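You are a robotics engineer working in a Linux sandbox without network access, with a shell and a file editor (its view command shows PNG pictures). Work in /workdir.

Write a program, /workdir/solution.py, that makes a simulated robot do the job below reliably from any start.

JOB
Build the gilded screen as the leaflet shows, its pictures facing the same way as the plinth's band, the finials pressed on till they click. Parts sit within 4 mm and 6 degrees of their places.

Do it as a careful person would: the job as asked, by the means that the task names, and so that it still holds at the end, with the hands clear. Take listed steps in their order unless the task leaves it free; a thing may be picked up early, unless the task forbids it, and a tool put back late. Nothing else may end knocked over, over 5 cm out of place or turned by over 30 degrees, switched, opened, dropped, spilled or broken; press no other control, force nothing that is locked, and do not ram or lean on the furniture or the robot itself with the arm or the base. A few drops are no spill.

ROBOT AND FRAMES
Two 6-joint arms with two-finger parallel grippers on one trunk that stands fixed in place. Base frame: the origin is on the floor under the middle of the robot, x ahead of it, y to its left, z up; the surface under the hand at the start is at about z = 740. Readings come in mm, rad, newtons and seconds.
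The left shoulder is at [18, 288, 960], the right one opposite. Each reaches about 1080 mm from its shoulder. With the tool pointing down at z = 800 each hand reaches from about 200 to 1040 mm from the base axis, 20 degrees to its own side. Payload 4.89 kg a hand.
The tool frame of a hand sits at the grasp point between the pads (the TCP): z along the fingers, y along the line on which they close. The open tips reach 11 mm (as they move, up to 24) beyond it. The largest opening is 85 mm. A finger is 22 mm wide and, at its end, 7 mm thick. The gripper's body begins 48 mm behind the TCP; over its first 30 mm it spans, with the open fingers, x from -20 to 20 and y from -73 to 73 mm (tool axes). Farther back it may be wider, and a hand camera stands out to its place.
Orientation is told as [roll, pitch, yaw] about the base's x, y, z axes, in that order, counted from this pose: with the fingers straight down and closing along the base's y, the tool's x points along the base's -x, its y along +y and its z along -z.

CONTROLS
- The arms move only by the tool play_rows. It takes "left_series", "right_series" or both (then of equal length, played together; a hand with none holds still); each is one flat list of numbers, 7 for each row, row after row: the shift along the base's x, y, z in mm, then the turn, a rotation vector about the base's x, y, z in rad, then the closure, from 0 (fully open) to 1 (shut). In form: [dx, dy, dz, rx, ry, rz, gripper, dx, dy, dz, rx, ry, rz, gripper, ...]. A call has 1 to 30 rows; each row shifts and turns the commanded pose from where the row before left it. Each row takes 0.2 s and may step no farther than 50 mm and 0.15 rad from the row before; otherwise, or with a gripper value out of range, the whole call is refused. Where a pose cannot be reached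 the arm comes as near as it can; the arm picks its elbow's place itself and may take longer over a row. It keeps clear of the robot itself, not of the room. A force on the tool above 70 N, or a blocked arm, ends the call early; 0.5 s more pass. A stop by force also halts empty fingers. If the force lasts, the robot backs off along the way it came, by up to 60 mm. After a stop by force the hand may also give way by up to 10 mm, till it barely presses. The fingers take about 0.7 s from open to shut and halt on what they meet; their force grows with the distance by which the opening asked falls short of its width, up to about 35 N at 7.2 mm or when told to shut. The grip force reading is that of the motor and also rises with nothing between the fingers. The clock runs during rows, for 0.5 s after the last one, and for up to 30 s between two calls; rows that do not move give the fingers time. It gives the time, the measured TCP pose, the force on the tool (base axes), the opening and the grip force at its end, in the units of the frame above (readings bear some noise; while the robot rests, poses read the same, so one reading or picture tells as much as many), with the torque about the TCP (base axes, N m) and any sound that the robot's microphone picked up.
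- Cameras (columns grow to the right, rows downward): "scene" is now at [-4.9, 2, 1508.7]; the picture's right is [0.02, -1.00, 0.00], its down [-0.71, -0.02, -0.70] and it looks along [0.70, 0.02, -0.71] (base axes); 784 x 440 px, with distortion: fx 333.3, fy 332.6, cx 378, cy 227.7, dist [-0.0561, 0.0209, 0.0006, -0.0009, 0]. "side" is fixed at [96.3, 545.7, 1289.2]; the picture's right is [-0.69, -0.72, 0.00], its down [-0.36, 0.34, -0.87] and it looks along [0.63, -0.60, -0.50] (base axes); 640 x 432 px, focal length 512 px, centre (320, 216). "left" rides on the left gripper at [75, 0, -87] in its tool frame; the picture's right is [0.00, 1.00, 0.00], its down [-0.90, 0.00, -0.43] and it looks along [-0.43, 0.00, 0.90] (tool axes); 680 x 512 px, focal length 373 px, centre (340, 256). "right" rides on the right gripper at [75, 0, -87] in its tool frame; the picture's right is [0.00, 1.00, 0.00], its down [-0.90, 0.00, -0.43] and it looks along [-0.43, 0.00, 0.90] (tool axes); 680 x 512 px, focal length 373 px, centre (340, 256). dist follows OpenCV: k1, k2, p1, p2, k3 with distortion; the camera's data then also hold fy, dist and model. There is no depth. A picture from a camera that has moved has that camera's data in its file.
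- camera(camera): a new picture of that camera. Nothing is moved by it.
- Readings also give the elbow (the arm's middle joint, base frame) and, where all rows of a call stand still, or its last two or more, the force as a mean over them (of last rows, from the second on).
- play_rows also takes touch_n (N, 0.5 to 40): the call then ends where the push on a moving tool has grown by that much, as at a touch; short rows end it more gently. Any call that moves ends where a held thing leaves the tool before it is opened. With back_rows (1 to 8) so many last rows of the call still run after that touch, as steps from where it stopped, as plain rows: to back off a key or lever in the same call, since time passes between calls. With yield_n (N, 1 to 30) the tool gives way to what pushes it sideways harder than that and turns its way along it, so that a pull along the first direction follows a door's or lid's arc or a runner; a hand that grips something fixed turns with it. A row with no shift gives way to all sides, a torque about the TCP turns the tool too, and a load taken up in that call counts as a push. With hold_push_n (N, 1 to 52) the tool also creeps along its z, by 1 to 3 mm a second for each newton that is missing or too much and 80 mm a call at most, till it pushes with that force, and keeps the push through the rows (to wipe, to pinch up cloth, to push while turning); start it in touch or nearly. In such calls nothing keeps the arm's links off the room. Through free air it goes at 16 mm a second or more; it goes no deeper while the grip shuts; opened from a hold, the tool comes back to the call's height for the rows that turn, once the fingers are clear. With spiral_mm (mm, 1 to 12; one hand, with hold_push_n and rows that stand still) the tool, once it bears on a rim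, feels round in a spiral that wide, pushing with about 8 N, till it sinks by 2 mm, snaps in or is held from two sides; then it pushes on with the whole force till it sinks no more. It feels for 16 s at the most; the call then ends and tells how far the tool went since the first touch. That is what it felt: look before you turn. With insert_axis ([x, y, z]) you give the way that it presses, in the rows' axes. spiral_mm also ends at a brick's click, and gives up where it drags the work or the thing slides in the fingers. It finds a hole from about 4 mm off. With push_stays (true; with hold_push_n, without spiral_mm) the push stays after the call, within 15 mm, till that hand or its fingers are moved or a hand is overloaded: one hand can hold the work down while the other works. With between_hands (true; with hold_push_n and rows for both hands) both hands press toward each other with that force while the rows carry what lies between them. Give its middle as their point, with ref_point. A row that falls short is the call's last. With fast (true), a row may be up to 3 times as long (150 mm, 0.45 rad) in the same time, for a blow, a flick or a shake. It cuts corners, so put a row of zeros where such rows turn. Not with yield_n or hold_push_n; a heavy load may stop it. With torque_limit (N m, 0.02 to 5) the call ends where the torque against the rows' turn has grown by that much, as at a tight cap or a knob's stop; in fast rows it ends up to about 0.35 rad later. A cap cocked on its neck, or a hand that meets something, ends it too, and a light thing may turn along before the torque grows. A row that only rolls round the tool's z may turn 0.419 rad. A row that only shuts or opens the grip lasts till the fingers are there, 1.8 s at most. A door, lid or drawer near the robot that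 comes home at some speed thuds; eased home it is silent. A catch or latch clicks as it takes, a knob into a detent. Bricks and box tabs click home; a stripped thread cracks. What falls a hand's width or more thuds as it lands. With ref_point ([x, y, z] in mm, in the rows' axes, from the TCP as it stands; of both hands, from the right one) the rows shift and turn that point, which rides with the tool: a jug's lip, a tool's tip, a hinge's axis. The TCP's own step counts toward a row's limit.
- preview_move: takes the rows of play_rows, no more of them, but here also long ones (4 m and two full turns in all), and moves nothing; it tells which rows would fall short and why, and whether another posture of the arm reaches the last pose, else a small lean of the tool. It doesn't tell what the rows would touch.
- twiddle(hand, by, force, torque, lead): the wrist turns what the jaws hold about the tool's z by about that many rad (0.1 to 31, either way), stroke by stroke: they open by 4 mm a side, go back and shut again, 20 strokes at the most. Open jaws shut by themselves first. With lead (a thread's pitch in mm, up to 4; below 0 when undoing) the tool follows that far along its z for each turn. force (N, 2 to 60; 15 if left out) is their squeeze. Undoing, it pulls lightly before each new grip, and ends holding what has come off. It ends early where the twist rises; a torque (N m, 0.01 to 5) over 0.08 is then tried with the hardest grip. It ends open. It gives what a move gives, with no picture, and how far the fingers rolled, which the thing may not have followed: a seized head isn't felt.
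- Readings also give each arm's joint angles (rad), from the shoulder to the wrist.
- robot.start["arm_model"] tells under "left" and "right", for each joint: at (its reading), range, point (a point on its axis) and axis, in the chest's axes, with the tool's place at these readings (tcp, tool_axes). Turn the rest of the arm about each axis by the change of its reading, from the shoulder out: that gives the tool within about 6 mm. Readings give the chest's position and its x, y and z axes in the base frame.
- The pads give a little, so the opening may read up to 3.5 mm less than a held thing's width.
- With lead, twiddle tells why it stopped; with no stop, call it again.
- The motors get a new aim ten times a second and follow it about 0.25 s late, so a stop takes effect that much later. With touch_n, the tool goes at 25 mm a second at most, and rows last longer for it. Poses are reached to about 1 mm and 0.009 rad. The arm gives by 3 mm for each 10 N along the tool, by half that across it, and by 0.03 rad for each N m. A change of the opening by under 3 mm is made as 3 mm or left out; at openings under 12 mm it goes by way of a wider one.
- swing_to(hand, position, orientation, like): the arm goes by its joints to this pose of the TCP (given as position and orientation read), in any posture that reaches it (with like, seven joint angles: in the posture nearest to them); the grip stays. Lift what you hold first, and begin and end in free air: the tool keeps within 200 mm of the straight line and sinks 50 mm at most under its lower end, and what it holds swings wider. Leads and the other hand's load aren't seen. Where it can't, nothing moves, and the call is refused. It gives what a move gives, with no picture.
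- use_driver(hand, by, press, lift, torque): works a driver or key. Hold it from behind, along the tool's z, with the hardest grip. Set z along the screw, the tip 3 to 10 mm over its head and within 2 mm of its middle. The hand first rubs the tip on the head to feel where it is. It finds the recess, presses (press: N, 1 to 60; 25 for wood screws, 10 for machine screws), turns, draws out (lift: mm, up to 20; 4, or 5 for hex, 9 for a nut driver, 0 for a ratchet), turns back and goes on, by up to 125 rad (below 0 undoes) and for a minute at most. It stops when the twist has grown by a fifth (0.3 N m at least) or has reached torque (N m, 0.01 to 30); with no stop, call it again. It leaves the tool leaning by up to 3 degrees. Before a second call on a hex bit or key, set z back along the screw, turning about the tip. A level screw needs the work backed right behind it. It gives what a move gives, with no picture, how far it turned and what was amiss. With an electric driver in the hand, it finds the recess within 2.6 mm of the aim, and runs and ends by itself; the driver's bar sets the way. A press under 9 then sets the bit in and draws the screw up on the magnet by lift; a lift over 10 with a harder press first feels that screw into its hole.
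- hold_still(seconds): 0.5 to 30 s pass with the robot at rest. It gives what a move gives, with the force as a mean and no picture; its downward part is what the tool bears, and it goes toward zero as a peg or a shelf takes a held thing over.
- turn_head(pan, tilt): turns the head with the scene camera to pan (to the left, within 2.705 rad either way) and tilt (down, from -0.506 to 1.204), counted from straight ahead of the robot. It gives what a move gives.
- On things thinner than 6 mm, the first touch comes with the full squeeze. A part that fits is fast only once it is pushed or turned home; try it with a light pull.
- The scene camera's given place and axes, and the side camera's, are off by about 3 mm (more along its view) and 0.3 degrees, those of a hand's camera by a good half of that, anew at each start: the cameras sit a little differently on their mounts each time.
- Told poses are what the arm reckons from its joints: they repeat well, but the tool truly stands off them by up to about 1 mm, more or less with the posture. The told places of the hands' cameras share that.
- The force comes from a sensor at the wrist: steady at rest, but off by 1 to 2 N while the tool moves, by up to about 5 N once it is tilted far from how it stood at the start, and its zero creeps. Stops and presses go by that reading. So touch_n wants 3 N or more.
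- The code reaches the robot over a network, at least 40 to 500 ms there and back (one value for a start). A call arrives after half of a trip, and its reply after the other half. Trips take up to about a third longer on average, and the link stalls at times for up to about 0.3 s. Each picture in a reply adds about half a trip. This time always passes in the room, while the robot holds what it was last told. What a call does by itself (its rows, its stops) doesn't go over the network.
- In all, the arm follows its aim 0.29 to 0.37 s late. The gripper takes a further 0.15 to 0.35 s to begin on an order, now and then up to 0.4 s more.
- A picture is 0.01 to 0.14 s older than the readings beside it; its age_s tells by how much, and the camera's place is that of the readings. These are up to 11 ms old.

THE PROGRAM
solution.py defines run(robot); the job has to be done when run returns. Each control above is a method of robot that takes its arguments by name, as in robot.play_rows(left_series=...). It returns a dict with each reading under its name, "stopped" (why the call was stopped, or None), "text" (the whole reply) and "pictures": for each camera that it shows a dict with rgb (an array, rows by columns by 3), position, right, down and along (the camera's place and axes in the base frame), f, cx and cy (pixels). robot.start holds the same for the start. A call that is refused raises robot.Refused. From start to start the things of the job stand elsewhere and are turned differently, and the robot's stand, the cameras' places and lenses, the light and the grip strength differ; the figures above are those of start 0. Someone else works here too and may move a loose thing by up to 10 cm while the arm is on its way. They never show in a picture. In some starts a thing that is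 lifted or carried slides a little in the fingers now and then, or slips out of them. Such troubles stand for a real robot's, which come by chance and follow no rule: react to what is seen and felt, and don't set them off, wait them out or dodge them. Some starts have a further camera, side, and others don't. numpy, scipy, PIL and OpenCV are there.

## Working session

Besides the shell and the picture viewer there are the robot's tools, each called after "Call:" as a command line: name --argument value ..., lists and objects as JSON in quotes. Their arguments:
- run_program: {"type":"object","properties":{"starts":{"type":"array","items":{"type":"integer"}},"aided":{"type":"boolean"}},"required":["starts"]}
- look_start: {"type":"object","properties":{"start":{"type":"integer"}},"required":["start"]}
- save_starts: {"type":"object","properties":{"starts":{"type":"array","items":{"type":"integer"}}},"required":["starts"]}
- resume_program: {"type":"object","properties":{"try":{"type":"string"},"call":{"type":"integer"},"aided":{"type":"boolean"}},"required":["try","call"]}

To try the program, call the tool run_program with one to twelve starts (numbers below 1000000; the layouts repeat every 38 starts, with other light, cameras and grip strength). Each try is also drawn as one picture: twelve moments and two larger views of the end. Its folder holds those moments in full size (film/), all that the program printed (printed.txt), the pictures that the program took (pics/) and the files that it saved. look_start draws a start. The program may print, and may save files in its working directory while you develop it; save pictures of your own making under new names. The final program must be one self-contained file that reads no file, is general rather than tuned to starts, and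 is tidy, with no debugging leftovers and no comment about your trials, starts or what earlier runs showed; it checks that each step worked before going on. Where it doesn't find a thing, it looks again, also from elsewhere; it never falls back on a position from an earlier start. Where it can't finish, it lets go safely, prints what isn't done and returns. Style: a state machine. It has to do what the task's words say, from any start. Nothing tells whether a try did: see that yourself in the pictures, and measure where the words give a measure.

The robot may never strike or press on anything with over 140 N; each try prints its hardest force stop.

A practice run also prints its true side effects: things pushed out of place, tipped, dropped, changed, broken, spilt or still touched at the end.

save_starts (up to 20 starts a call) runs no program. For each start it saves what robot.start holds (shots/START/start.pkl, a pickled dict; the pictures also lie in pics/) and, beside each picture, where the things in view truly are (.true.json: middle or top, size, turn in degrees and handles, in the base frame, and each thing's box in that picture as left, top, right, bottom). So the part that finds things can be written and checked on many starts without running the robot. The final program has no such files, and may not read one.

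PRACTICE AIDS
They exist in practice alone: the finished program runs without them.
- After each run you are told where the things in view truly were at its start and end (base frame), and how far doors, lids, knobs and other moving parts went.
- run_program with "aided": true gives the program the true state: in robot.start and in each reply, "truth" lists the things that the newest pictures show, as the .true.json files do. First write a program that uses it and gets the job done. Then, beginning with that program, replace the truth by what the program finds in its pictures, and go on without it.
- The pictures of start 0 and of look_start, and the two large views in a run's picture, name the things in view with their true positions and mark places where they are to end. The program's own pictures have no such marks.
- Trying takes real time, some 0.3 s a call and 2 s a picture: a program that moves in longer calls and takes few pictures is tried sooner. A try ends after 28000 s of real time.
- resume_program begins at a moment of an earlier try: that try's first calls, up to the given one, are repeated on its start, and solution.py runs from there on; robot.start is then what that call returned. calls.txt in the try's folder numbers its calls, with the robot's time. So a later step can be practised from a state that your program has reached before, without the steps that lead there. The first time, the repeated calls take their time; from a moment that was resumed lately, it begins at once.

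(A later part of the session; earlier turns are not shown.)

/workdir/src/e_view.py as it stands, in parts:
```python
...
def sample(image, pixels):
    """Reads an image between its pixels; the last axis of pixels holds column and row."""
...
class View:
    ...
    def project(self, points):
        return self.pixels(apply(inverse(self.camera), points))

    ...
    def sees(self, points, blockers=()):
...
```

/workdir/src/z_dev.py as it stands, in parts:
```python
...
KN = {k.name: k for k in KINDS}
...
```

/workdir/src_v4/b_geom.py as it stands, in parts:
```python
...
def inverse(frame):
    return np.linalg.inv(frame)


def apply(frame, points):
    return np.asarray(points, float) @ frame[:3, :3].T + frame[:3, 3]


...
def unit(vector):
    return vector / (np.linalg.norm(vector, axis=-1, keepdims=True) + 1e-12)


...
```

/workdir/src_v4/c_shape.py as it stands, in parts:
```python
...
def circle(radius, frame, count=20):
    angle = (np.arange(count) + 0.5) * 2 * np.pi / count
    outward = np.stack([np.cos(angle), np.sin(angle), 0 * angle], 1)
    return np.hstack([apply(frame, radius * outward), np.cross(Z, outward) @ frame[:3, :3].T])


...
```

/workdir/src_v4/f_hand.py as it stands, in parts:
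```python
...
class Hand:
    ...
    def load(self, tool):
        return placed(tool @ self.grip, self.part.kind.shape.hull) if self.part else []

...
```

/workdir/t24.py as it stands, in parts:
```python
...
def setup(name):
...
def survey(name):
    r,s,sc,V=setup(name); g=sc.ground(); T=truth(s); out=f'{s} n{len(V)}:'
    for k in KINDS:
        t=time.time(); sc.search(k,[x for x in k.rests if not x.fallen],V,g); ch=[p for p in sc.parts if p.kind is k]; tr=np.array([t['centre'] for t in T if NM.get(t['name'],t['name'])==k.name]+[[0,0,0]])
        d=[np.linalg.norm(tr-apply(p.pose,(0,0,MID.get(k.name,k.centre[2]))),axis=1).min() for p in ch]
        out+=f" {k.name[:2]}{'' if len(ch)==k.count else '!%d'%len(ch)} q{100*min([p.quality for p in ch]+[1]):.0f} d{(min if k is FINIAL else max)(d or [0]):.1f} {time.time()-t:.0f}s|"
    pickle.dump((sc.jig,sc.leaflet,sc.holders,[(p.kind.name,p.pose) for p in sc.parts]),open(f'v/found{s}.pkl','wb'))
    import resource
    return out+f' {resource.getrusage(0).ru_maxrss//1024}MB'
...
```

Call:
run_program --starts '[76,79,80,89,104,105,106,107,108,109,110,111]'

```text
start 76: the program ran to its end; ended at 167 s after 73 calls; force stops 0; side effects: none; picture: runs/019_start76/film.png
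truly, at the start (base frame, mm): grooved post middle [794.0, 315.0, 848.0], turned -90.0 degrees; grooved post middle [794.0, 260.0, 848.0], turned -90.0 degrees; grooved post middle [794.0, 205.0, 848.0], turned -90.0 degrees; grooved post middle [794.0, 150.0, 848.0], turned -90.0 degrees; short green panel middle [754.0, -390.0, 776.0], turned -90.0 degrees; gilded rail middle [657.0, 160.0, 760.0], turned -162.0 degrees; short green panel middle [699.0, -290.0, 776.0], turned -90.0 degrees; gilded rail middle [659.0, 238.0, 760.0], turned 178.0 degrees; short green panel middle [699.0, -390.0, 776.0], turned -90.0 degrees; gilded rail middle [728.0, 163.0, 760.0], turned -87.0 degrees; lily panel middle [809.0, -390.0, 792.0], turned -90.0 degrees; olive panel middle [754.0, -290.0, 792.0], turned -90.0 degrees; star panel middle [809.0, -290.0, 792.0], turned -90.0 degrees; top beam middle [568.0, -164.0, 761.0], turned -97.0 degrees; sun crest middle [639.0, -390.0, 789.0], turned -90.0 degrees; acorn finial middle [558.0, 330.0, 763.0], turned 111.0 degrees
truly, at the end (base frame, mm): grooved post middle [794.0, 316.0, 848.0], turned -90.0 degrees; grooved post middle [794.0, 261.0, 848.0], turned -90.0 degrees; grooved post middle [794.0, 206.0, 848.0], turned -90.0 degrees; grooved post middle [794.0, 151.0, 848.0], turned -90.0 degrees; short green panel middle [754.0, -389.0, 776.0], turned -90.0 degrees; gilded rail middle [657.0, 161.0, 760.0], turned -162.0 degrees; short green panel middle [699.0, -289.0, 776.0], turned -90.0 degrees; gilded rail middle [659.0, 239.0, 760.0], turned 178.0 degrees; short green panel middle [699.0, -389.0, 776.0], turned -90.0 degrees; gilded rail middle [728.0, 164.0, 760.0], turned -87.0 degrees; lily panel middle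 [809.0, -389.0, 792.0], turned -90.0 degrees; olive panel middle [754.0, -289.0, 792.0], turned -90.0 degrees; star panel middle [809.0, -289.0, 792.0], turned -90.0 degrees; top beam middle [568.0, -163.0, 761.0], turned -97.0 degrees; sun crest middle [639.0, -389.0, 789.0], turned -90.0 degrees; acorn finial middle [563.0, 333.0, 762.0], turned 34.0 degrees
built 0 calls 73 t 165 real 383 cpu 66 MB 306

start 79: the program ran to its end; ended at 144 s after 73 calls; force stops 0; side effects: none; picture: runs/019_start79/film.png
truly, at the start (base frame, mm): grooved post middle [794.0, 265.0, 848.0], turned -90.0 degrees; grooved post middle [794.0, 210.0, 848.0], turned -90.0 degrees; grooved post middle [794.0, 155.0, 848.0], turned -90.0 degrees; grooved post middle [794.0, 100.0, 848.0], turned -90.0 degrees; short green panel middle [754.0, -440.0, 776.0], turned -90.0 degrees; gilded rail middle [621.0, 173.0, 760.0], turned 88.0 degrees; short green panel middle [699.0, -340.0, 776.0], turned -90.0 degrees; gilded rail middle [853.0, 157.0, 757.0], turned 47.0 degrees; short green panel middle [699.0, -440.0, 776.0], turned -90.0 degrees; gilded rail middle [890.0, 242.0, 748.0], turned -99.0 degrees; lily panel middle [809.0, -440.0, 792.0], turned -90.0 degrees; olive panel middle [754.0, -340.0, 792.0], turned -90.0 degrees; star panel middle [809.0, -340.0, 792.0], turned -90.0 degrees; top beam middle [587.0, -95.0, 761.0], turned -90.0 degrees; sun crest middle [639.0, -440.0, 789.0], turned -90.0 degrees; acorn finial middle [578.0, 177.0, 762.0], turned -34.0 degrees
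truly, at the end (base frame, mm): grooved post middle [794.0, 265.0, 848.0], turned -90.0 degrees; grooved post middle [794.0, 210.0, 848.0], turned -89.0 degrees; grooved post middle [794.0, 155.0, 848.0], turned -90.0 degrees; grooved post middle [794.0, 100.0, 848.0], turned -90.0 degrees; short green panel middle [754.0, -440.0, 776.0], turned -90.0 degrees; gilded rail middle [621.0, 173.0, 760.0], turned 88.0 degrees; short green panel middle [699.0, -340.0, 776.0], turned -90.0 degrees; gilded rail middle [853.0, 157.0, 757.0], turned 47.0 degrees; short green panel middle [699.0, -440.0, 776.0], turned -90.0 degrees; gilded rail middle [890.0, 242.0, 748.0], turned -99.0 degrees; lily panel middle [809.0, -440.0, 792.0], turned -90.0 degrees; olive panel middle [754.0, -340.0, 792.0], turned -90.0 degrees; star panel middle [809.0, -340.0, 792.0], turned -90.0 degrees; top beam middle [587.0, -95.0, 761.0], turned -90.0 degrees; sun crest middle [639.0, -440.0, 789.0], turned -90.0 degrees; acorn finial middle [578.0, 177.0, 762.0], turned -34.0 degrees
built 0 calls 73 t 143 real 369 cpu 82 MB 302

start 80: the program ran to its end; ended at 58 s after 39 calls; force stops 0; side effects: none; picture: runs/019_start80/film.png
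truly, at the start (base frame, mm): grooved post middle [794.0, 365.0, 848.0], turned -90.0 degrees; grooved post middle [794.0, 310.0, 848.0], turned -90.0 degrees; grooved post middle [794.0, 255.0, 848.0], turned -90.0 degrees; grooved post middle [794.0, 200.0, 848.0], turned -90.0 degrees; short green panel middle [754.0, -340.0, 776.0], turned -90.0 degrees; gilded rail middle [696.0, 382.0, 760.0], turned -54.0 degrees; short green panel middle [699.0, -240.0, 776.0], turned -90.0 degrees; gilded rail middle [650.0, 308.0, 760.0], turned -149.0 degrees; short green panel middle [699.0, -340.0, 776.0], turned -90.0 degrees; gilded rail middle [871.0, 305.0, 748.0], turned 129.0 degrees; lily panel middle [809.0, -340.0, 792.0], turned -90.0 degrees; olive panel middle [754.0, -240.0, 792.0], turned -90.0 degrees; star panel middle [809.0, -240.0, 792.0], turned -90.0 degrees; top beam middle [530.0, -43.0, 757.0], turned -97.0 degrees; sun crest middle [639.0, -340.0, 789.0], turned -90.0 degrees; acorn finial middle [580.0, 178.0, 763.0], turned 137.0 degrees
truly, at the end (base frame, mm): grooved post middle [794.0, 365.0, 848.0], turned -90.0 degrees; grooved post middle [794.0, 310.0, 848.0], turned -90.0 degrees; grooved post middle [794.0, 255.0, 848.0], turned -90.0 degrees; grooved post middle [794.0, 200.0, 848.0], turned -90.0 degrees; short green panel middle [754.0, -340.0, 776.0], turned -90.0 degrees; gilded rail middle [696.0, 382.0, 760.0], turned -54.0 degrees; short green panel middle [699.0, -240.0, 776.0], turned -90.0 degrees; gilded rail middle [650.0, 308.0, 760.0], turned -149.0 degrees; short green panel middle [699.0, -340.0, 776.0], turned -90.0 degrees; gilded rail middle [871.0, 305.0, 748.0], turned 129.0 degrees; lily panel middle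 [809.0, -340.0, 792.0], turned -90.0 degrees; olive panel middle [754.0, -240.0, 792.0], turned -90.0 degrees; star panel middle [809.0, -240.0, 792.0], turned -90.0 degrees; top beam middle [530.0, -43.0, 757.0], turned -97.0 degrees; sun crest middle [639.0, -340.0, 789.0], turned -90.0 degrees; acorn finial middle [583.0, 182.0, 762.0], turned 60.0 degrees
built 0 calls 39 t 57 real 257 cpu 49 MB 299

start 89: the program ran to its end; ended at 66 s after 39 calls; force stops 0; side effects: none; picture: runs/019_start89/film.png
truly, at the start (base frame, mm): grooved post middle [644.0, 365.0, 848.0], turned -90.0 degrees; grooved post middle [644.0, 310.0, 848.0], turned -90.0 degrees; grooved post middle [644.0, 255.0, 848.0], turned -90.0 degrees; grooved post middle [644.0, 200.0, 848.0], turned -90.0 degrees; short green panel middle [604.0, -340.0, 776.0], turned -90.0 degrees; gilded rail middle [544.0, 364.0, 760.0], turned -32.0 degrees; short green panel middle [549.0, -240.0, 776.0], turned -90.0 degrees; gilded rail middle [493.0, 268.0, 760.0], turned -11.0 degrees; short green panel middle [549.0, -340.0, 776.0], turned -90.0 degrees; gilded rail middle [632.0, 429.0, 749.0], turned -167.0 degrees; lily panel middle [659.0, -340.0, 792.0], turned -90.0 degrees; olive panel middle [604.0, -240.0, 792.0], turned -90.0 degrees; star panel middle [659.0, -240.0, 792.0], turned -90.0 degrees; top beam middle [379.0, -153.0, 758.0], turned -80.0 degrees; sun crest middle [489.0, -340.0, 789.0], turned -90.0 degrees; acorn finial middle [411.0, 103.0, 763.0], turned -140.0 degrees
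truly, at the end (base frame, mm): grooved post middle [644.0, 365.0, 848.0], turned -90.0 degrees; grooved post middle [644.0, 310.0, 848.0], turned -90.0 degrees; grooved post middle [644.0, 255.0, 848.0], turned -90.0 degrees; grooved post middle [644.0, 200.0, 848.0], turned -90.0 degrees; short green panel middle [604.0, -340.0, 776.0], turned -90.0 degrees; gilded rail middle [544.0, 364.0, 760.0], turned -32.0 degrees; short green panel middle [549.0, -240.0, 776.0], turned -90.0 degrees; gilded rail middle [493.0, 268.0, 760.0], turned -11.0 degrees; short green panel middle [549.0, -340.0, 776.0], turned -90.0 degrees; gilded rail middle [632.0, 429.0, 749.0], turned -167.0 degrees; lily panel middle [659.0, -340.0, 792.0], turned -90.0 degrees; olive panel middle [604.0, -240.0, 792.0], turned -90.0 degrees; star panel middle [659.0, -240.0, 792.0], turned -90.0 degrees; top beam middle [379.0, -153.0, 758.0], turned -80.0 degrees; sun crest middle [489.0, -340.0, 789.0], turned -90.0 degrees; acorn finial middle [414.0, 99.0, 762.0], turned -63.0 degrees
built 0 calls 39 t 64 real 273 cpu 45 MB 288

start 104: the program ran to its end; ended at 62 s after 39 calls; force stops 0; side effects: none; picture: runs/019_start104/film.png
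truly, at the start (base frame, mm): grooved post middle [694.0, 415.0, 848.0], turned -90.0 degrees; grooved post middle [694.0, 360.0, 848.0], turned -90.0 degrees; grooved post middle [694.0, 305.0, 848.0], turned -90.0 degrees; grooved post middle [694.0, 250.0, 848.0], turned -90.0 degrees; short green panel middle [654.0, -290.0, 776.0], turned -90.0 degrees; gilded rail middle [525.0, 461.0, 758.0], turned 86.0 degrees; short green panel middle [599.0, -190.0, 776.0], turned -90.0 degrees; gilded rail middle [766.0, 371.0, 748.0], turned 81.0 degrees; short green panel middle [599.0, -290.0, 776.0], turned -90.0 degrees; gilded rail middle [535.0, 330.0, 760.0], turned -81.0 degrees; lily panel middle [709.0, -290.0, 792.0], turned -90.0 degrees; olive panel middle [654.0, -190.0, 792.0], turned -90.0 degrees; star panel middle [709.0, -190.0, 792.0], turned -90.0 degrees; top beam middle [470.0, 11.0, 761.0], turned 78.0 degrees; sun crest middle [539.0, -290.0, 789.0], turned -90.0 degrees; acorn finial middle [477.0, 368.0, 763.0], turned 93.0 degrees
truly, at the end (base frame, mm): grooved post middle [694.0, 415.0, 848.0], turned -90.0 degrees; grooved post middle [694.0, 360.0, 848.0], turned -90.0 degrees; grooved post middle [694.0, 305.0, 848.0], turned -90.0 degrees; grooved post middle [694.0, 250.0, 848.0], turned -90.0 degrees; short green panel middle [654.0, -290.0, 776.0], turned -90.0 degrees; gilded rail middle [525.0, 461.0, 758.0], turned 86.0 degrees; short green panel middle [599.0, -190.0, 776.0], turned -90.0 degrees; gilded rail middle [766.0, 371.0, 748.0], turned 81.0 degrees; short green panel middle [599.0, -290.0, 776.0], turned -90.0 degrees; gilded rail middle [535.0, 330.0, 760.0], turned -81.0 degrees; lily panel middle [709.0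, -290.0, 792.0], turned -90.0 degrees; olive panel middle [654.0, -190.0, 792.0], turned -90.0 degrees; star panel middle [709.0, -190.0, 792.0], turned -90.0 degrees; top beam middle [470.0, 11.0, 761.0], turned 78.0 degrees; sun crest middle [539.0, -290.0, 789.0], turned -90.0 degrees; acorn finial middle [482.0, 368.0, 762.0], turned 16.0 degrees
built 0 calls 39 t 61 real 278 cpu 49 MB 295

start 105: the program ran to its end; ended at 60 s after 39 calls; force stops 0; side effects: none; picture: runs/019_start105/film.png
truly, at the start (base frame, mm): grooved post middle [794.0, 315.0, 848.0], turned -90.0 degrees; grooved post middle [794.0, 260.0, 848.0], turned -90.0 degrees; grooved post middle [794.0, 205.0, 848.0], turned -90.0 degrees; grooved post middle [794.0, 150.0, 848.0], turned -90.0 degrees; short green panel middle [754.0, -390.0, 776.0], turned -90.0 degrees; gilded rail middle [732.0, 379.0, 748.0], turned 180.0 degrees; short green panel middle [699.0, -290.0, 776.0], turned -90.0 degrees; gilded rail middle [655.0, 208.0, 760.0], turned 175.0 degrees; short green panel middle [699.0, -390.0, 776.0], turned -90.0 degrees; gilded rail middle [840.0, 272.0, 760.0], turned 103.0 degrees; lily panel middle [809.0, -390.0, 792.0], turned -90.0 degrees; olive panel middle [754.0, -290.0, 792.0], turned -90.0 degrees; star panel middle [809.0, -290.0, 792.0], turned -90.0 degrees; top beam middle [547.0, 53.0, 761.0], turned -109.0 degrees; sun crest middle [639.0, -390.0, 789.0], turned -90.0 degrees; acorn finial middle [594.0, 339.0, 762.0], turned -98.0 degrees
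truly, at the end (base frame, mm): grooved post middle [794.0, 315.0, 848.0], turned -90.0 degrees; grooved post middle [794.0, 260.0, 848.0], turned -89.0 degrees; grooved post middle [794.0, 205.0, 848.0], turned -90.0 degrees; grooved post middle [794.0, 150.0, 848.0], turned -90.0 degrees; short green panel middle [754.0, -390.0, 776.0], turned -90.0 degrees; gilded rail middle [732.0, 379.0, 748.0], turned 180.0 degrees; short green panel middle [699.0, -290.0, 776.0], turned -90.0 degrees; gilded rail middle [655.0, 208.0, 760.0], turned 175.0 degrees; short green panel middle [699.0, -390.0, 776.0], turned -90.0 degrees; gilded rail middle [840.0, 272.0, 760.0], turned 103.0 degrees; lily panel middle [809.0, -390.0, 792.0], turned -90.0 degrees; olive panel middle [754.0, -290.0, 792.0], turned -90.0 degrees; star panel middle [809.0, -290.0, 792.0], turned -90.0 degrees; top beam middle [547.0, 53.0, 761.0], turned -109.0 degrees; sun crest middle [639.0, -390.0, 789.0], turned -90.0 degrees; acorn finial middle [594.0, 339.0, 762.0], turned -98.0 degrees
built 0 calls 39 t 59 real 285 cpu 49 MB 288

start 106: the program ran to its end; ended at 71 s after 39 calls; force stops 0; side effects: none; picture: runs/019_start106/film.png
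truly, at the start (base frame, mm): grooved post middle [744.0, 415.0, 848.0], turned -90.0 degrees; grooved post middle [744.0, 360.0, 848.0], turned -90.0 degrees; grooved post middle [744.0, 305.0, 848.0], turned -90.0 degrees; grooved post middle [744.0, 250.0, 848.0], turned -90.0 degrees; short green panel middle [704.0, -290.0, 776.0], turned -90.0 degrees; gilded rail middle [563.0, 279.0, 760.0], turned -110.0 degrees; short green panel middle [649.0, -190.0, 776.0], turned -90.0 degrees; gilded rail middle [626.0, 313.0, 760.0], turned 47.0 degrees; short green panel middle [649.0, -290.0, 776.0], turned -90.0 degrees; gilded rail middle [591.0, 432.0, 760.0], turned -58.0 degrees; lily panel middle [759.0, -290.0, 792.0], turned -90.0 degrees; olive panel middle [704.0, -190.0, 792.0], turned -90.0 degrees; star panel middle [759.0, -190.0, 792.0], turned -90.0 degrees; top beam middle [523.0, -32.0, 761.0], turned 102.0 degrees; sun crest middle [589.0, -290.0, 789.0], turned -90.0 degrees; acorn finial middle [468.0, 432.0, 750.0], turned -164.0 degrees
truly, at the end (base frame, mm): grooved post middle [744.0, 416.0, 848.0], turned -90.0 degrees; grooved post middle [744.0, 361.0, 848.0], turned -89.0 degrees; grooved post middle [744.0, 306.0, 848.0], turned -90.0 degrees; grooved post middle [744.0, 251.0, 848.0], turned -90.0 degrees; short green panel middle [704.0, -289.0, 776.0], turned -90.0 degrees; gilded rail middle [563.0, 280.0, 760.0], turned -110.0 degrees; short green panel middle [649.0, -189.0, 776.0], turned -90.0 degrees; gilded rail middle [626.0, 314.0, 760.0], turned 47.0 degrees; short green panel middle [649.0, -289.0, 776.0], turned -90.0 degrees; gilded rail middle [591.0, 433.0, 760.0], turned -58.0 degrees; lily panel middle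 [759.0, -289.0, 792.0], turned -90.0 degrees; olive panel middle [704.0, -189.0, 792.0], turned -90.0 degrees; star panel middle [759.0, -189.0, 792.0], turned -90.0 degrees; top beam middle [523.0, -31.0, 761.0], turned 102.0 degrees; sun crest middle [589.0, -289.0, 789.0], turned -90.0 degrees; acorn finial middle [468.0, 432.0, 750.0], turned -164.0 degrees
built 0 calls 39 t 70 real 270 cpu 46 MB 297

start 107: the program ran to its end; ended at 162 s after 74 calls; force stops 0; side effects: none; picture: runs/019_start107/film.png
truly, at the start (base frame, mm): grooved post middle [694.0, 415.0, 848.0], turned -90.0 degrees; grooved post middle [694.0, 360.0, 848.0], turned -90.0 degrees; grooved post middle [694.0, 305.0, 848.0], turned -90.0 degrees; grooved post middle [694.0, 250.0, 848.0], turned -90.0 degrees; short green panel middle [654.0, -290.0, 776.0], turned -90.0 degrees; gilded rail middle [532.0, 198.0, 760.0], turned -76.0 degrees; short green panel middle [599.0, -190.0, 776.0], turned -90.0 degrees; gilded rail middle [573.0, 435.0, 760.0], turned -41.0 degrees; short green panel middle [599.0, -290.0, 776.0], turned -90.0 degrees; gilded rail middle [554.0, 325.0, 760.0], turned -8.0 degrees; lily panel middle [709.0, -290.0, 792.0], turned -90.0 degrees; olive panel middle [654.0, -190.0, 792.0], turned -90.0 degrees; star panel middle [709.0, -190.0, 792.0], turned -90.0 degrees; top beam middle [477.0, -15.0, 761.0], turned -112.0 degrees; sun crest middle [539.0, -290.0, 789.0], turned -90.0 degrees; acorn finial middle [492.0, 452.0, 763.0], turned -93.0 degrees
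truly, at the end (base frame, mm): grooved post middle [694.0, 418.0, 848.0], turned -90.0 degrees; grooved post middle [694.0, 363.0, 848.0], turned -90.0 degrees; grooved post middle [694.0, 308.0, 848.0], turned -90.0 degrees; grooved post middle [695.0, 253.0, 848.0], turned -90.0 degrees; short green panel middle [655.0, -287.0, 776.0], turned -90.0 degrees; gilded rail middle [533.0, 201.0, 760.0], turned -76.0 degrees; short green panel middle [600.0, -187.0, 776.0], turned -90.0 degrees; gilded rail middle [573.0, 438.0, 760.0], turned -41.0 degrees; short green panel middle [600.0, -287.0, 776.0], turned -90.0 degrees; gilded rail middle [554.0, 328.0, 760.0], turned -8.0 degrees; lily panel middle [710.0, -287.0, 792.0], turned -90.0 degrees; olive panel middle [655.0, -187.0, 792.0], turned -90.0 degrees; star panel middle [710.0, -187.0, 792.0], turned -90.0 degrees; top beam middle [478.0, -12.0, 761.0], turned -112.0 degrees; sun crest middle [540.0, -287.0, 789.0], turned -90.0 degrees; acorn finial middle [487.0, 455.0, 762.0], turned -170.0 degrees
built 0 calls 74 t 161 real 365 cpu 65 MB 291

start 108: the program ran to its end; ended at 63 s after 39 calls; force stops 0; side effects: none; picture: runs/019_start108/film.png
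truly, at the start (base frame, mm): grooved post middle [744.0, 315.0, 848.0], turned -90.0 degrees; grooved post middle [744.0, 260.0, 848.0], turned -90.0 degrees; grooved post middle [744.0, 205.0, 848.0], turned -90.0 degrees; grooved post middle [744.0, 150.0, 848.0], turned -90.0 degrees; short green panel middle [704.0, -390.0, 776.0], turned -90.0 degrees; gilded rail middle [843.0, 269.0, 748.0], turned -123.0 degrees; short green panel middle [649.0, -290.0, 776.0], turned -90.0 degrees; gilded rail middle [678.0, 166.0, 760.0], turned -42.0 degrees; short green panel middle [649.0, -390.0, 776.0], turned -90.0 degrees; gilded rail middle [615.0, 352.0, 760.0], turned 151.0 degrees; lily panel middle [759.0, -390.0, 792.0], turned -90.0 degrees; olive panel middle [704.0, -290.0, 792.0], turned -90.0 degrees; star panel middle [759.0, -290.0, 792.0], turned -90.0 degrees; top beam middle [525.0, -212.0, 761.0], turned 83.0 degrees; sun crest middle [589.0, -390.0, 789.0], turned -90.0 degrees; acorn finial middle [496.0, 185.0, 763.0], turned 12.0 degrees
truly, at the end (base frame, mm): grooved post middle [751.0, 307.0, 848.0], turned -91.0 degrees; grooved post middle [751.0, 252.0, 848.0], turned -90.0 degrees; grooved post middle [750.0, 196.0, 848.0], turned -90.0 degrees; grooved post middle [750.0, 141.0, 848.0], turned -91.0 degrees; short green panel middle [705.0, -398.0, 776.0], turned -91.0 degrees; gilded rail middle [843.0, 269.0, 748.0], turned -123.0 degrees; short green panel middle [651.0, -297.0, 776.0], turned -91.0 degrees; gilded rail middle [684.0, 159.0, 760.0], turned -43.0 degrees; short green panel middle [650.0, -397.0, 776.0], turned -91.0 degrees; gilded rail middle [623.0, 345.0, 760.0], turned 151.0 degrees; lily panel middle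 [760.0, -398.0, 792.0], turned -91.0 degrees; olive panel middle [706.0, -298.0, 792.0], turned -91.0 degrees; star panel middle [761.0, -298.0, 792.0], turned -91.0 degrees; top beam middle [527.0, -218.0, 761.0], turned 82.0 degrees; sun crest middle [590.0, -397.0, 789.0], turned -91.0 degrees; acorn finial middle [502.0, 184.0, 762.0], turned 88.0 degrees
built 0 calls 39 t 62 real 275 cpu 49 MB 302

start 109: the program ran to its end; ended at 161 s after 74 calls; force stops 0; side effects: none; picture: runs/019_start109/film.png
truly, at the start (base frame, mm): grooved post middle [744.0, 365.0, 848.0], turned -90.0 degrees; grooved post middle [744.0, 310.0, 848.0], turned -90.0 degrees; grooved post middle [744.0, 255.0, 848.0], turned -90.0 degrees; grooved post middle [744.0, 200.0, 848.0], turned -90.0 degrees; short green panel middle [704.0, -340.0, 776.0], turned -90.0 degrees; gilded rail middle [830.0, 296.0, 748.0], turned -154.0 degrees; short green panel middle [649.0, -240.0, 776.0], turned -90.0 degrees; gilded rail middle [588.0, 344.0, 760.0], turned -176.0 degrees; short green panel middle [649.0, -340.0, 776.0], turned -90.0 degrees; gilded rail middle [608.0, 197.0, 760.0], turned -155.0 degrees; lily panel middle [759.0, -340.0, 792.0], turned -90.0 degrees; olive panel middle [704.0, -240.0, 792.0], turned -90.0 degrees; star panel middle [759.0, -240.0, 792.0], turned -90.0 degrees; top beam middle [509.0, -57.0, 761.0], turned 79.0 degrees; sun crest middle [589.0, -340.0, 789.0], turned -90.0 degrees; acorn finial middle [467.0, 383.0, 750.0], turned 113.0 degrees
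truly, at the end (base frame, mm): grooved post middle [744.0, 367.0, 848.0], turned -90.0 degrees; grooved post middle [745.0, 312.0, 848.0], turned -90.0 degrees; grooved post middle [745.0, 257.0, 848.0], turned -90.0 degrees; grooved post middle [744.0, 202.0, 848.0], turned -90.0 degrees; short green panel middle [705.0, -338.0, 776.0], turned -90.0 degrees; gilded rail middle [830.0, 296.0, 748.0], turned -154.0 degrees; short green panel middle [650.0, -238.0, 776.0], turned -90.0 degrees; gilded rail middle [588.0, 346.0, 760.0], turned -176.0 degrees; short green panel middle [650.0, -338.0, 776.0], turned -90.0 degrees; gilded rail middle [608.0, 199.0, 760.0], turned -155.0 degrees; lily panel middle [760.0, -338.0, 792.0], turned -90.0 degrees; olive panel middle [705.0, -238.0, 792.0], turned -90.0 degrees; star panel middle [760.0, -238.0, 792.0], turned -90.0 degrees; top beam middle [510.0, -55.0, 761.0], turned 79.0 degrees; sun crest middle [590.0, -338.0, 789.0], turned -90.0 degrees; acorn finial middle [467.0, 383.0, 750.0], turned 113.0 degrees
built 0 calls 74 t 159 real 368 cpu 64 MB 295

start 110: the program ran to its end; ended at 62 s after 39 calls; force stops 0; side effects: none; picture: runs/019_start110/film.png
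truly, at the start (base frame, mm): grooved post middle [844.0, 365.0, 848.0], turned -90.0 degrees; grooved post middle [844.0, 310.0, 848.0], turned -90.0 degrees; grooved post middle [844.0, 255.0, 848.0], turned -90.0 degrees; grooved post middle [844.0, 200.0, 848.0], turned -90.0 degrees; short green panel middle [804.0, -340.0, 776.0], turned -90.0 degrees; gilded rail middle [848.0, 419.0, 755.0], turned 22.0 degrees; short green panel middle [749.0, -240.0, 776.0], turned -90.0 degrees; gilded rail middle [720.0, 251.0, 760.0], turned 119.0 degrees; short green panel middle [749.0, -340.0, 776.0], turned -90.0 degrees; gilded rail middle [718.0, 430.0, 748.0], turned 7.0 degrees; lily panel middle [859.0, -340.0, 792.0], turned -90.0 degrees; olive panel middle [804.0, -240.0, 792.0], turned -90.0 degrees; star panel middle [859.0, -240.0, 792.0], turned -90.0 degrees; top beam middle [629.0, -132.0, 761.0], turned 81.0 degrees; sun crest middle [689.0, -340.0, 789.0], turned -90.0 degrees; acorn finial middle [576.0, 191.0, 750.0], turned -173.0 degrees
truly, at the end (base frame, mm): grooved post middle [844.0, 365.0, 848.0], turned -90.0 degrees; grooved post middle [844.0, 310.0, 848.0], turned -90.0 degrees; grooved post middle [844.0, 255.0, 848.0], turned -90.0 degrees; grooved post middle [844.0, 200.0, 848.0], turned -90.0 degrees; short green panel middle [804.0, -340.0, 776.0], turned -90.0 degrees; gilded rail middle [848.0, 419.0, 755.0], turned 22.0 degrees; short green panel middle [749.0, -240.0, 776.0], turned -90.0 degrees; gilded rail middle [720.0, 251.0, 760.0], turned 119.0 degrees; short green panel middle [749.0, -340.0, 776.0], turned -90.0 degrees; gilded rail middle [718.0, 430.0, 748.0], turned 7.0 degrees; lily panel middle [859.0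, -340.0, 792.0], turned -90.0 degrees; olive panel middle [804.0, -240.0, 792.0], turned -90.0 degrees; star panel middle [859.0, -240.0, 792.0], turned -90.0 degrees; top beam middle [629.0, -132.0, 761.0], turned 81.0 degrees; sun crest middle [689.0, -340.0, 789.0], turned -90.0 degrees; acorn finial middle [576.0, 191.0, 750.0], turned -173.0 degrees
built 0 calls 39 t 61 real 279 cpu 47 MB 291

start 111: the program ran to its end; ended at 59 s after 39 calls; force stops 0; side effects: none; picture: runs/019_start111/film.png
truly, at the start (base frame, mm): grooved post middle [694.0, 265.0, 848.0], turned -90.0 degrees; grooved post middle [694.0, 210.0, 848.0], turned -90.0 degrees; grooved post middle [694.0, 155.0, 848.0], turned -90.0 degrees; grooved post middle [694.0, 100.0, 848.0], turned -90.0 degrees; short green panel middle [654.0, -440.0, 776.0], turned -90.0 degrees; gilded rail middle [508.0, 102.0, 760.0], turned 170.0 degrees; short green panel middle [599.0, -340.0, 776.0], turned -90.0 degrees; gilded rail middle [617.0, 115.0, 760.0], turned 94.0 degrees; short green panel middle [599.0, -440.0, 776.0], turned -90.0 degrees; gilded rail middle [733.0, 321.0, 748.0], turned 166.0 degrees; lily panel middle [709.0, -440.0, 792.0], turned -90.0 degrees; olive panel middle [654.0, -340.0, 792.0], turned -90.0 degrees; star panel middle [709.0, -340.0, 792.0], turned -90.0 degrees; top beam middle [459.0, -362.0, 761.0], turned -107.0 degrees; sun crest middle [539.0, -440.0, 789.0], turned -90.0 degrees; acorn finial middle [536.0, -20.0, 762.0], turned 27.0 degrees
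truly, at the end (base frame, mm): grooved post middle [694.0, 265.0, 848.0], turned -90.0 degrees; grooved post middle [694.0, 210.0, 848.0], turned -90.0 degrees; grooved post middle [694.0, 155.0, 848.0], turned -90.0 degrees; grooved post middle [694.0, 100.0, 848.0], turned -90.0 degrees; short green panel middle [654.0, -440.0, 776.0], turned -90.0 degrees; gilded rail middle [508.0, 102.0, 760.0], turned 170.0 degrees; short green panel middle [599.0, -340.0, 776.0], turned -90.0 degrees; gilded rail middle [617.0, 115.0, 760.0], turned 94.0 degrees; short green panel middle [599.0, -440.0, 776.0], turned -90.0 degrees; gilded rail middle [733.0, 321.0, 748.0], turned 166.0 degrees; lily panel middle [709.0, -440.0, 792.0], turned -90.0 degrees; olive panel middle [654.0, -340.0, 792.0], turned -90.0 degrees; star panel middle [709.0, -340.0, 792.0], turned -90.0 degrees; top beam middle [459.0, -362.0, 761.0], turned -107.0 degrees; sun crest middle [539.0, -440.0, 789.0], turned -90.0 degrees; acorn finial middle [536.0, -20.0, 762.0], turned 27.0 degrees
built 0 calls 39 t 58 real 269 cpu 49 MB 297
```

```bash
cd /workdir && cut -c1-150 runs/019_start108/log.txt | grep -v camera | head -60; ls runs/019_start108 runs/019_start108/film
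```

```text
PREPARE call 0 t 0 real 0
   #2 l 13 rows [-98.0 432.0 89.0]  -> [439.4 589.0 1099.6] F [0.4 -0.7 -0.9] w 85.1  
   #4 r 9 rows [-129.0 -251.0 98.0]  -> [438.8 -590.7 1099.3] F [0.2 0.3 -0.4] w 85.1  
LOCATE call 4 t 7.4 real 7
   #5 turn_head {'pan': 0, 'tilt': 0.79}
  plinth 0.79 [660.4 -44.1 780.7]
SURVEY call 6 t 8.6 real 11
   #7 l 10 rows [40.0 -280.0 -152.0]  -> [479.3 308.7 947.9] F [-0.9 0.0 0.6] w 85.1  
   #9 l 4 rows [89.0 1.0 -13.0]  -> [568.8 310.8 934.8] F [-1.0 0.5 1.4] w 85.1  
   #11 l 7 rows [201.0 0.0 16.0]  -> [769.4 310.8 950.5] F [-0.6 0.0 -0.1] w 85.1  
   #13 l 6 rows [2.0 -180.0 0.0]  -> [771.6 130.3 950.7] F [-0.1 -0.5 0.1] w 85.1  
   #15 l 9 rows [-232.0 -16.0 -36.0]  -> [539.5 114.4 915.1] F [-0.8 0.8 2.9] w 85.1  
   #17 l 4 rows [-92.0 -1.0 19.0]  -> [447.6 113.8 933.9] F [-1.3 0.4 1.6] w 85.1  
   #19 l 15 rows [-8.0 476.0 166.0]  -> [439.1 590.0 1100.7] F [-0.2 -0.2 -0.8] w 85.1  
   #20 r 9 rows [46.0 252.0 -152.0]  -> [485.5 -338.0 946.6] F [0.6 0.1 -0.8] w 85.1  
   #22 r 4 rows [87.0 0.0 -12.0]  -> [573.1 -338.4 935.1] F [1.4 0.6 0.1] w 85.1  
   #24 r 6 rows [-1.0 180.0 -1.0]  -> [571.9 -158.5 934.1] F [1.7 0.3 -1.0] w 85.1  
   #26 r 8 rows [-122.0 15.0 0.0]  -> [449.6 -144.1 934.1] F [1.4 0.3 -0.6] w 85.1  
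   #28 r 6 rows [-1.0 180.0 0.0]  -> [449.1 36.6 933.5] F [1.1 0.2 -0.9] w 85.1  
   #30 r 4 rows [91.0 0.0 -19.0]  -> [540.0 35.9 915.0] F [1.4 0.6 -0.6] w 85.1  
   #32 r 6 rows [196.0 2.0 31.0]  -> [736.0 38.2 945.4] F [1.1 -0.1 -0.7] w 85.1  
   #34 r 8 rows [38.0 -195.0 5.0]  -> [773.7 -157.2 951.2] F [0.6 0.5 -0.4] w 85.1  
   #36 r 6 rows [1.0 -180.0 0.0]  -> [774.9 -337.1 950.8] F [1.1 0.0 -0.3] w 85.1  
   #38 r 13 rows [-335.0 -253.0 149.0]  -> [440.3 -589.8 1099.7] F [0.5 0.4 -0.3] w 85.1  
  search post False [([72.0, 371.0, 61.0], 0.68), ([81.0, 197.0, 61.0], 0.55), ([79.0, 252.0, 61.0], 0.53), ([82.0, 312.0, 57.0], 0.43)] 5s
  search green panel False [([-15.0, -345.0, -7.0], 0.7), ([-15.0, -245.0, -7.0], 0.68), ([41.0, -345.0, -7.0], 0.67)] 1s
  search lily panel False [([95.0, -346.0, 11.0], 0.48)] 1s
  search star panel False [([95.0, -245.0, 11.0], 0.56)] 1s
  search olive panel False [([41.0, -245.0, 10.0], 0.62)] 3s
  search crest False [([-74.0, -345.0, 12.0], 0.72)] 3s
  search beam False [([-139.0, -167.0, -21.0], 0.74)] 6s
  search rail False [([173.0, 326.0, -35.0], 0.71), ([-58.0, 406.0, -23.0], 0.6), ([15.0, 214.0, -23.0], 0.44)] 10s
  search finial False [([-164.0, 393.0, -22.0], 0.79), ([-80.0, 129.0, -24.0], 0.74), ([88.0, 83.0, -20.0], 0.71), ([-163.0, 238.0, -24.0], 0.66)] 4s
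CHOOSE call 39 t 61.6 real 275
runs/019_start108:
calls.txt
film
film.png
log.txt
pics
printed.txt
rec.pkl
solution.py

runs/019_start108/film:
00_0s.png
01_7s.png
02_9s.png
03_16s.png
04_22s.png
05_28s.png
06_41s.png
07_47s.png
08_52s.png
09_57s.png
10_63s.png
11_63s.png
```

View /workdir/runs/019_start108/film.png

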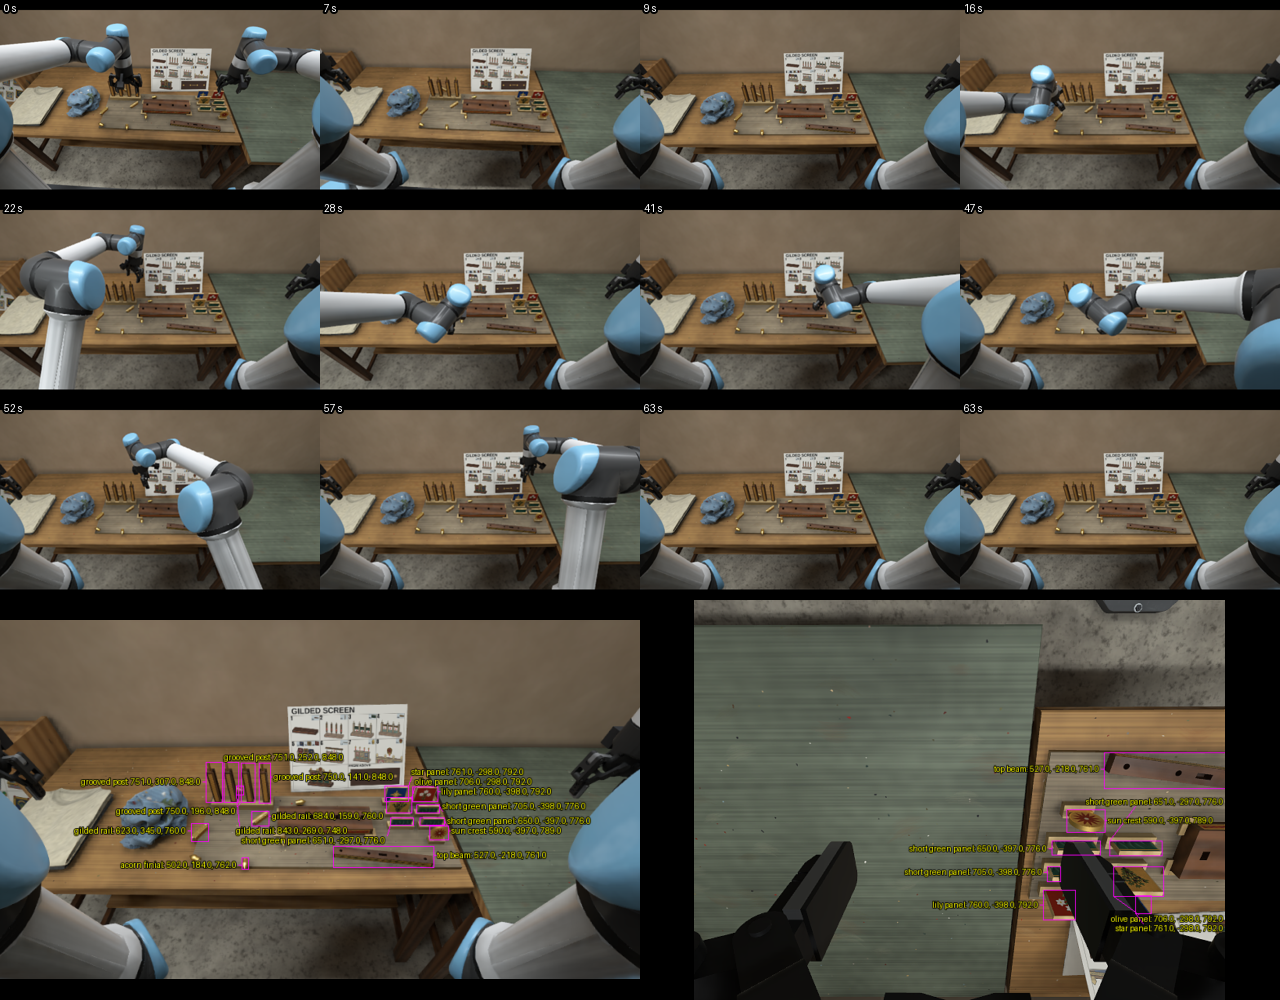

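```bash
cd /workdir && export OMP_NUM_THREADS=1 && cp -r src src_v5 && cat t9.py | head -30; R="019_start76 016_start1 016_start2 019_start79 019_start80 016_start5 016_start6 016_start7 016_start8 016_start9 016_start10 017_start11 017_start12 019_start89 017_start14 017_start15 017_start16 017_start17 017_start18 017_start19 018_start58 018_start21 018_start22 018_start23 018_start24 018_start63 018_start26 018_start27 019_start104 019_start105 019_start106 019_start107 019_start108 019_start109 019_start110 019_start111"; echo $R > v/all.txt; timeout 575 python t24.py $R 2>&1 | sed 's/ [0-9]*s|/|/g; s/ [0-9]*MB//' | cut -c1-170
```

```text
from dv import *
def truth(i):
    seen={}
    for f in glob.glob(f'shots/{i}/pics/*.true.json'):
        for t in json.load(open(f))['things']: seen[(t['name'],tuple(t['centre']))]=t
    return list(seen.values())
if __name__=='__main__':
  S={}; leaf=[]
  for i in range(38):
    s=pickle.load(open(f'shots/{i}/start.pkl','rb')); T=truth(i)
    o=np.array([t for t in T if t['name']=='sun crest'][0]['centre'])-[639,-390,789]; P=o+[714,-45,782]
    for c in('left','right','scene'):
        v=View(s['pictures'][c])
        def col(pts):
            pts=np.array(pts,float).reshape(-1,3); px=v.project(pts); ok=v.inside(px)&((px[:,1]<300)|(abs(px[:,0]-340)<110)|(c=='scene'))&(px[:,1]<470)
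            if ok.sum()==0: return None
            return np.median(np.stack([sample(v.gold,px[ok]),sample(v.red,px[ok]),sample(v.light,px[ok])],1),0)
        b=col(P+[-100,0,-30]+lattice((X,30,10),(Y,350,20)))
        if b is None: continue
        S.setdefault((c,'board'),[]).append(b)
        it={'table':P+[-205,0,-42]+lattice((Y,350,20)),'plinth':P+[-25,0,0]+lattice((Y,130,20)),'clamp':P+[[-56,140,-24],[-56,-140,-24]],'leaf':P+[[175,90,10]],'cloth':P+[[60,520,0]]}
        for t in T:
            k=t['name']; ce=np.array(t['centre'])
            if k=='grooved post': it['pin']=ce+[0,0,75]
            elif 'panel' in k: it[k]=ce+[-4,0,8]+lattice((Y,24,8),(Z,4,4))
            elif k=='top beam': it[k]=ce+[0,0,9]+lattice((np.array([np.cos(np.radians(t['yaw'])),np.sin(np.radians(t['yaw'])),0]),100,20))
            else: it[k]=ce+lattice((X,6,3),(Y,6,3))
        for k,p in it.items():
            r=col(p)
            if r is not None: S.setdefault((c=='scene',k),[]).append(r-b)
0 n15: po q55 d1.8| gr q56 d2.0| li q44 d1.7| st q51 d1.5| ol q57 d0.9| cr q64 d3.1| be q66 d0.8| ra q55 d2.1| fi!3 q52 d1.1|
1 n15: po q57 d1.3| gr q69 d2.0| li q50 d2.5| st q59 d2.5| ol q65 d2.5| cr q66 d1.5| be q74 d1.9| ra q64 d2.1| fi q58 d1.0|
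2 n15: po q56 d2.3| gr q62 d0.6| li q43 d2.0| st q56 d1.0| ol q64 d1.8| cr q61 d0.5| be q61 d0.8| ra q45 d1.9| fi q59 d1.7|
3 n15: po q62 d3.2| gr q57 d0.7| li!0 q100 d0.0| st q50 d2.2| ol q59 d1.2| cr q62 d0.7| be q69 d0.4| ra q48 d2.8| fi q56 d2.9|
4 n15: po q63 d2.3| gr q44 d1.5| li q47 d1.6| st!0 q100 d0.0| ol q54 d1.3| cr q55 d1.0| be q59 d2.5| ra q66 d1.5| fi q51 d1.8|
5 n15: po q50 d1.0| gr q66 d0.5| li q49 d1.7| st q59 d1.6| ol q67 d1.0| cr q66 d0.5| be q78 d0.4| ra q61 d1.8| fi q69 d0.4|
6 n15: po q58 d1.1| gr q51 d1.4| li!0 q100 d0.0| st q49 d1.5| ol q54 d0.2| cr q57 d0.6| be q64 d1.2| ra q67 d1.4| fi q71 d0.5|
7 n15: po q54 d2.0| gr q55 d1.0| li q42 d1.2| st q53 d0.8| ol q57 d1.3| cr q55 d0.4| be q64 d0.4| ra q61 d2.4| fi q53 d2.5|
8 n15: po q61 d1.4| gr q67 d1.4| li q49 d0.5| st q59 d1.1| ol q66 d1.1| cr q74 d2.6| be q75 d2.2| ra q63 d1.9| fi q65 d1.2|
9 n15: po q58 d1.5| gr q54 d1.4| li q44 d0.8| st q50 d1.3| ol q54 d0.9| cr q65 d2.3| be q74 d0.7| ra q67 d7.0| fi q70 d1.8|
10 n15: po q61 d1.7| gr q64 d1.1| li q49 d1.5| st q57 d0.9| ol q68 d1.0| cr q69 d1.2| be q68 d0.5| ra q61 d1.4| fi q59 d0.3|
11 n15: po q55 d2.5| gr q65 d1.0| li q49 d0.8| st q58 d0.9| ol q65 d0.8| cr q70 d3.0| be q69 d1.0| ra q46 d2.9| fi q54 d1.3|
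12 n15: po q57 d1.9| gr q62 d1.0| li q52 d1.6| st q58 d1.7| ol q66 d1.8| cr q62 d1.2| be q55 d1.9| ra q57 d1.1| fi q43 d14.3|
13 n15: po q52 d2.5| gr q70 d0.6| li q55 d1.4| st q59 d1.1| ol q63 d1.1| cr q67 d2.2| be q56 d1.6| ra q49 d2.3| fi q64 d6.4|
14 n15: po q47 d3.0| gr q64 d7.4| li q55 d1.7| st q59 d1.2| ol q72 d1.5| cr q73 d2.0| be q75 d1.0| ra q64 d2.3| fi!3 q44 d75.6|
15 n15: po q57 d0.7| gr q64 d0.6| li q49 d1.4| st q54 d1.4| ol q67 d1.1| cr q69 d1.6| be q72 d0.9| ra q67 d1.3| fi q74 d0.6|
16 n15: po q58 d2.4| gr q67 d0.6| li q45 d1.7| st q59 d0.9| ol q67 d0.8| cr q66 d0.5| be q69 d0.5| ra q55 d7.4| fi q55 d1.4|
17 n15: po q62 d2.1| gr q58 d1.1| li q48 d21.8| st q50 d1.1| ol q57 d1.1| cr q64 d3.1| be q60 d2.2| ra q55 d3.1| fi q63 d2.5|
18 n15: po q50 d2.4| gr q64 d2.7| li q51 d3.3| st q54 d2.8| ol q62 d2.5| cr q65 d3.1| be q47 d3.5| ra q59 d2.8| fi q50 d3.1|
19 n15: po q56 d1.5| gr q65 d1.7| li q52 d2.0| st q55 d2.1| ol q62 d2.3| cr q67 d1.9| be q53 d3.1| ra q56 d3.0| fi q59 d3.4|
20 n15: po q53 d2.7| gr q70 d1.7| li q56 d1.9| st q62 d2.3| ol q65 d2.3| cr q67 d1.7| be q60 d1.9| ra q54 d1.6| fi!3 q75 d2.1|
21 n15: po q62 d1.6| gr q77 d0.6| li q62 d1.2| st q68 d1.4| ol q71 d1.0| cr q73 d1.7| be q70 d0.7| ra q58 d2.6| fi q57 d1.6|
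22 n15: po q63 d2.4| gr q63 d1.0| li q51 d0.8| st q58 d1.0| ol q66 d0.8| cr q71 d0.9| be q65 d1.3| ra q56 d2.7| fi q56 d1.9|
23 n15: po q59 d3.3| gr q61 d1.2| li q44 d1.7| st q48 d1.5| ol q61 d1.2| cr q62 d2.1| be q61 d1.1| ra q57 d3.7| fi q58 d1.7|
24 n15: po q53 d5.5| gr q67 d2.0| li q49 d2.4| st q56 d2.2| ol q63 d2.2| cr q67 d1.7| be q69 d1.8| ra q56 d1.9| fi q48 d2.0|
25 n15: po q51 d1.6| gr q57 d4.9| li q49 d4.8| st q52 d4.4| ol q58 d4.8| cr q60 d4.8| be q61 d1.1| ra!2 q67 d0.5| fi q57 d0.6|
26 n15: po q48 d1.2| gr q67 d1.0| li q48 d2.1| st q55 d1.1| ol q66 d1.5| cr q66 d0.5| be q74 d0.9| ra q64 d1.9| fi q71 d1.5|
27 n15: po q61 d1.3| gr q69 d1.2| li q60 d1.8| st q64 d1.4| ol q67 d1.6| cr q67 d0.8| be q82 d1.1| ra!2 q76 d0.9| fi!1 q85 d239.6|
28 n15: po q66 d2.8| gr q75 d0.6| li q65 d0.9| st q68 d1.2| ol q69 d1.0| cr q73 d1.1| be q50 d2.6| ra q65 d4.1| fi q70 d2.0|
29 n15: po q47 d2.6| gr q75 d1.0| li q57 d0.8| st q66 d1.0| ol q71 d1.1| cr q73 d0.9| be q69 d1.6| ra q55 d2.9| fi q71 d1.9|
30 n15: po q53 d2.8| gr q71 d1.5| li q57 d1.4| st q63 d1.9| ol q70 d1.8| cr q69 d1.7| be q49 d1.3| ra q61 d2.1| fi q59 d0.7|
31 n15: po q45 d5.8| gr q75 d2.9| li q60 d2.9| st q65 d3.1| ol q67 d2.7| cr q74 d3.3| be q51 d2.0| ra q48 d3.2| fi!2 q73 d139.5|
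32 n15: po q45 d10.0| gr q67 d8.7| li q48 d9.5| st q56 d9.2| ol q62 d8.9| cr q72 d7.3| be q74 d6.6| ra q44 d8.9| fi q70 d8.7|
33 n15: po q56 d1.1| gr q67 d2.6| li q53 d2.0| st q59 d2.7| ol q62 d2.4| cr q72 d3.2| be q53 d2.4| ra q53 d2.0| fi!3 q60 d47.6|
34 n15: po q53 d1.9| gr q67 d0.9| li q53 d1.1| st q55 d1.0| ol q72 d1.3| cr q74 d2.3| be q70 d1.3| ra q64 d1.5| fi q72 d0.8|
35 n15: po q56 d2.0| gr q69 d1.7| li q57 d1.9| st q64 d1.8| ol q67 d1.7| cr q66 d1.5| be q80 d1.7| ra q64 d1.6| fi q68 d1.5|
```

```bash
cd /workdir && export OMP_NUM_THREADS=1 && cat > t64.py <<'E'
"""ortho mosaics of the first survey with the found loose parts ringed"""
from t24 import *
ims=[]
for name in sys.argv[1:]:
    r,s,sc,V=setup(name); jig,_,_,parts=pickle.load(open(f'v/found{s}.pkl','rb'))
    xs=np.arange(230,-260,-1.25); ys=np.arange(480,-150,-1.25); P=apply(jig,np.stack([*np.meshgrid(xs,ys,indexing='ij'),np.full((len(xs),len(ys)),-25.)],-1).reshape(-1,3))
    best=np.full(len(P),-9.); im=np.zeros((len(P),3),np.uint8)
    for v in V:
        ok=v.sees(P); w=unit(v.eye-P)[:,2]; take=ok&(w>best); best[take]=w[take]; im[take]=sample(v.rgb,v.project(P[take]))[:,::-1]
    im=(np.power(im.reshape(len(xs),len(ys),3)/255.,.8)*255).astype(np.uint8).copy()
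    for n,f in parts:
        if n in('rail','finial'):
            c=apply(inverse(jig)@f,KN[n].centre); cv2.circle(im,(int((480-c[1])/1.25),int((230-c[0])/1.25)),20 if n=='finial' else 32,(255,255,0),1)
    cv2.putText(im,str(s),(5,25),0,.9,(0,0,255),2); ims.append(im)
ims+=[0*ims[0]]*(-len(ims)%3)
cv2.imwrite('v/o.png',np.vstack([np.hstack(ims[i:i+3]) for i in range(0,len(ims),3)]))
E
python t64.py 019_start76 017_start12 017_start14 018_start58 018_start63 018_start27 019_start107 019_start109 019_start89
```

```text
(no output)
```

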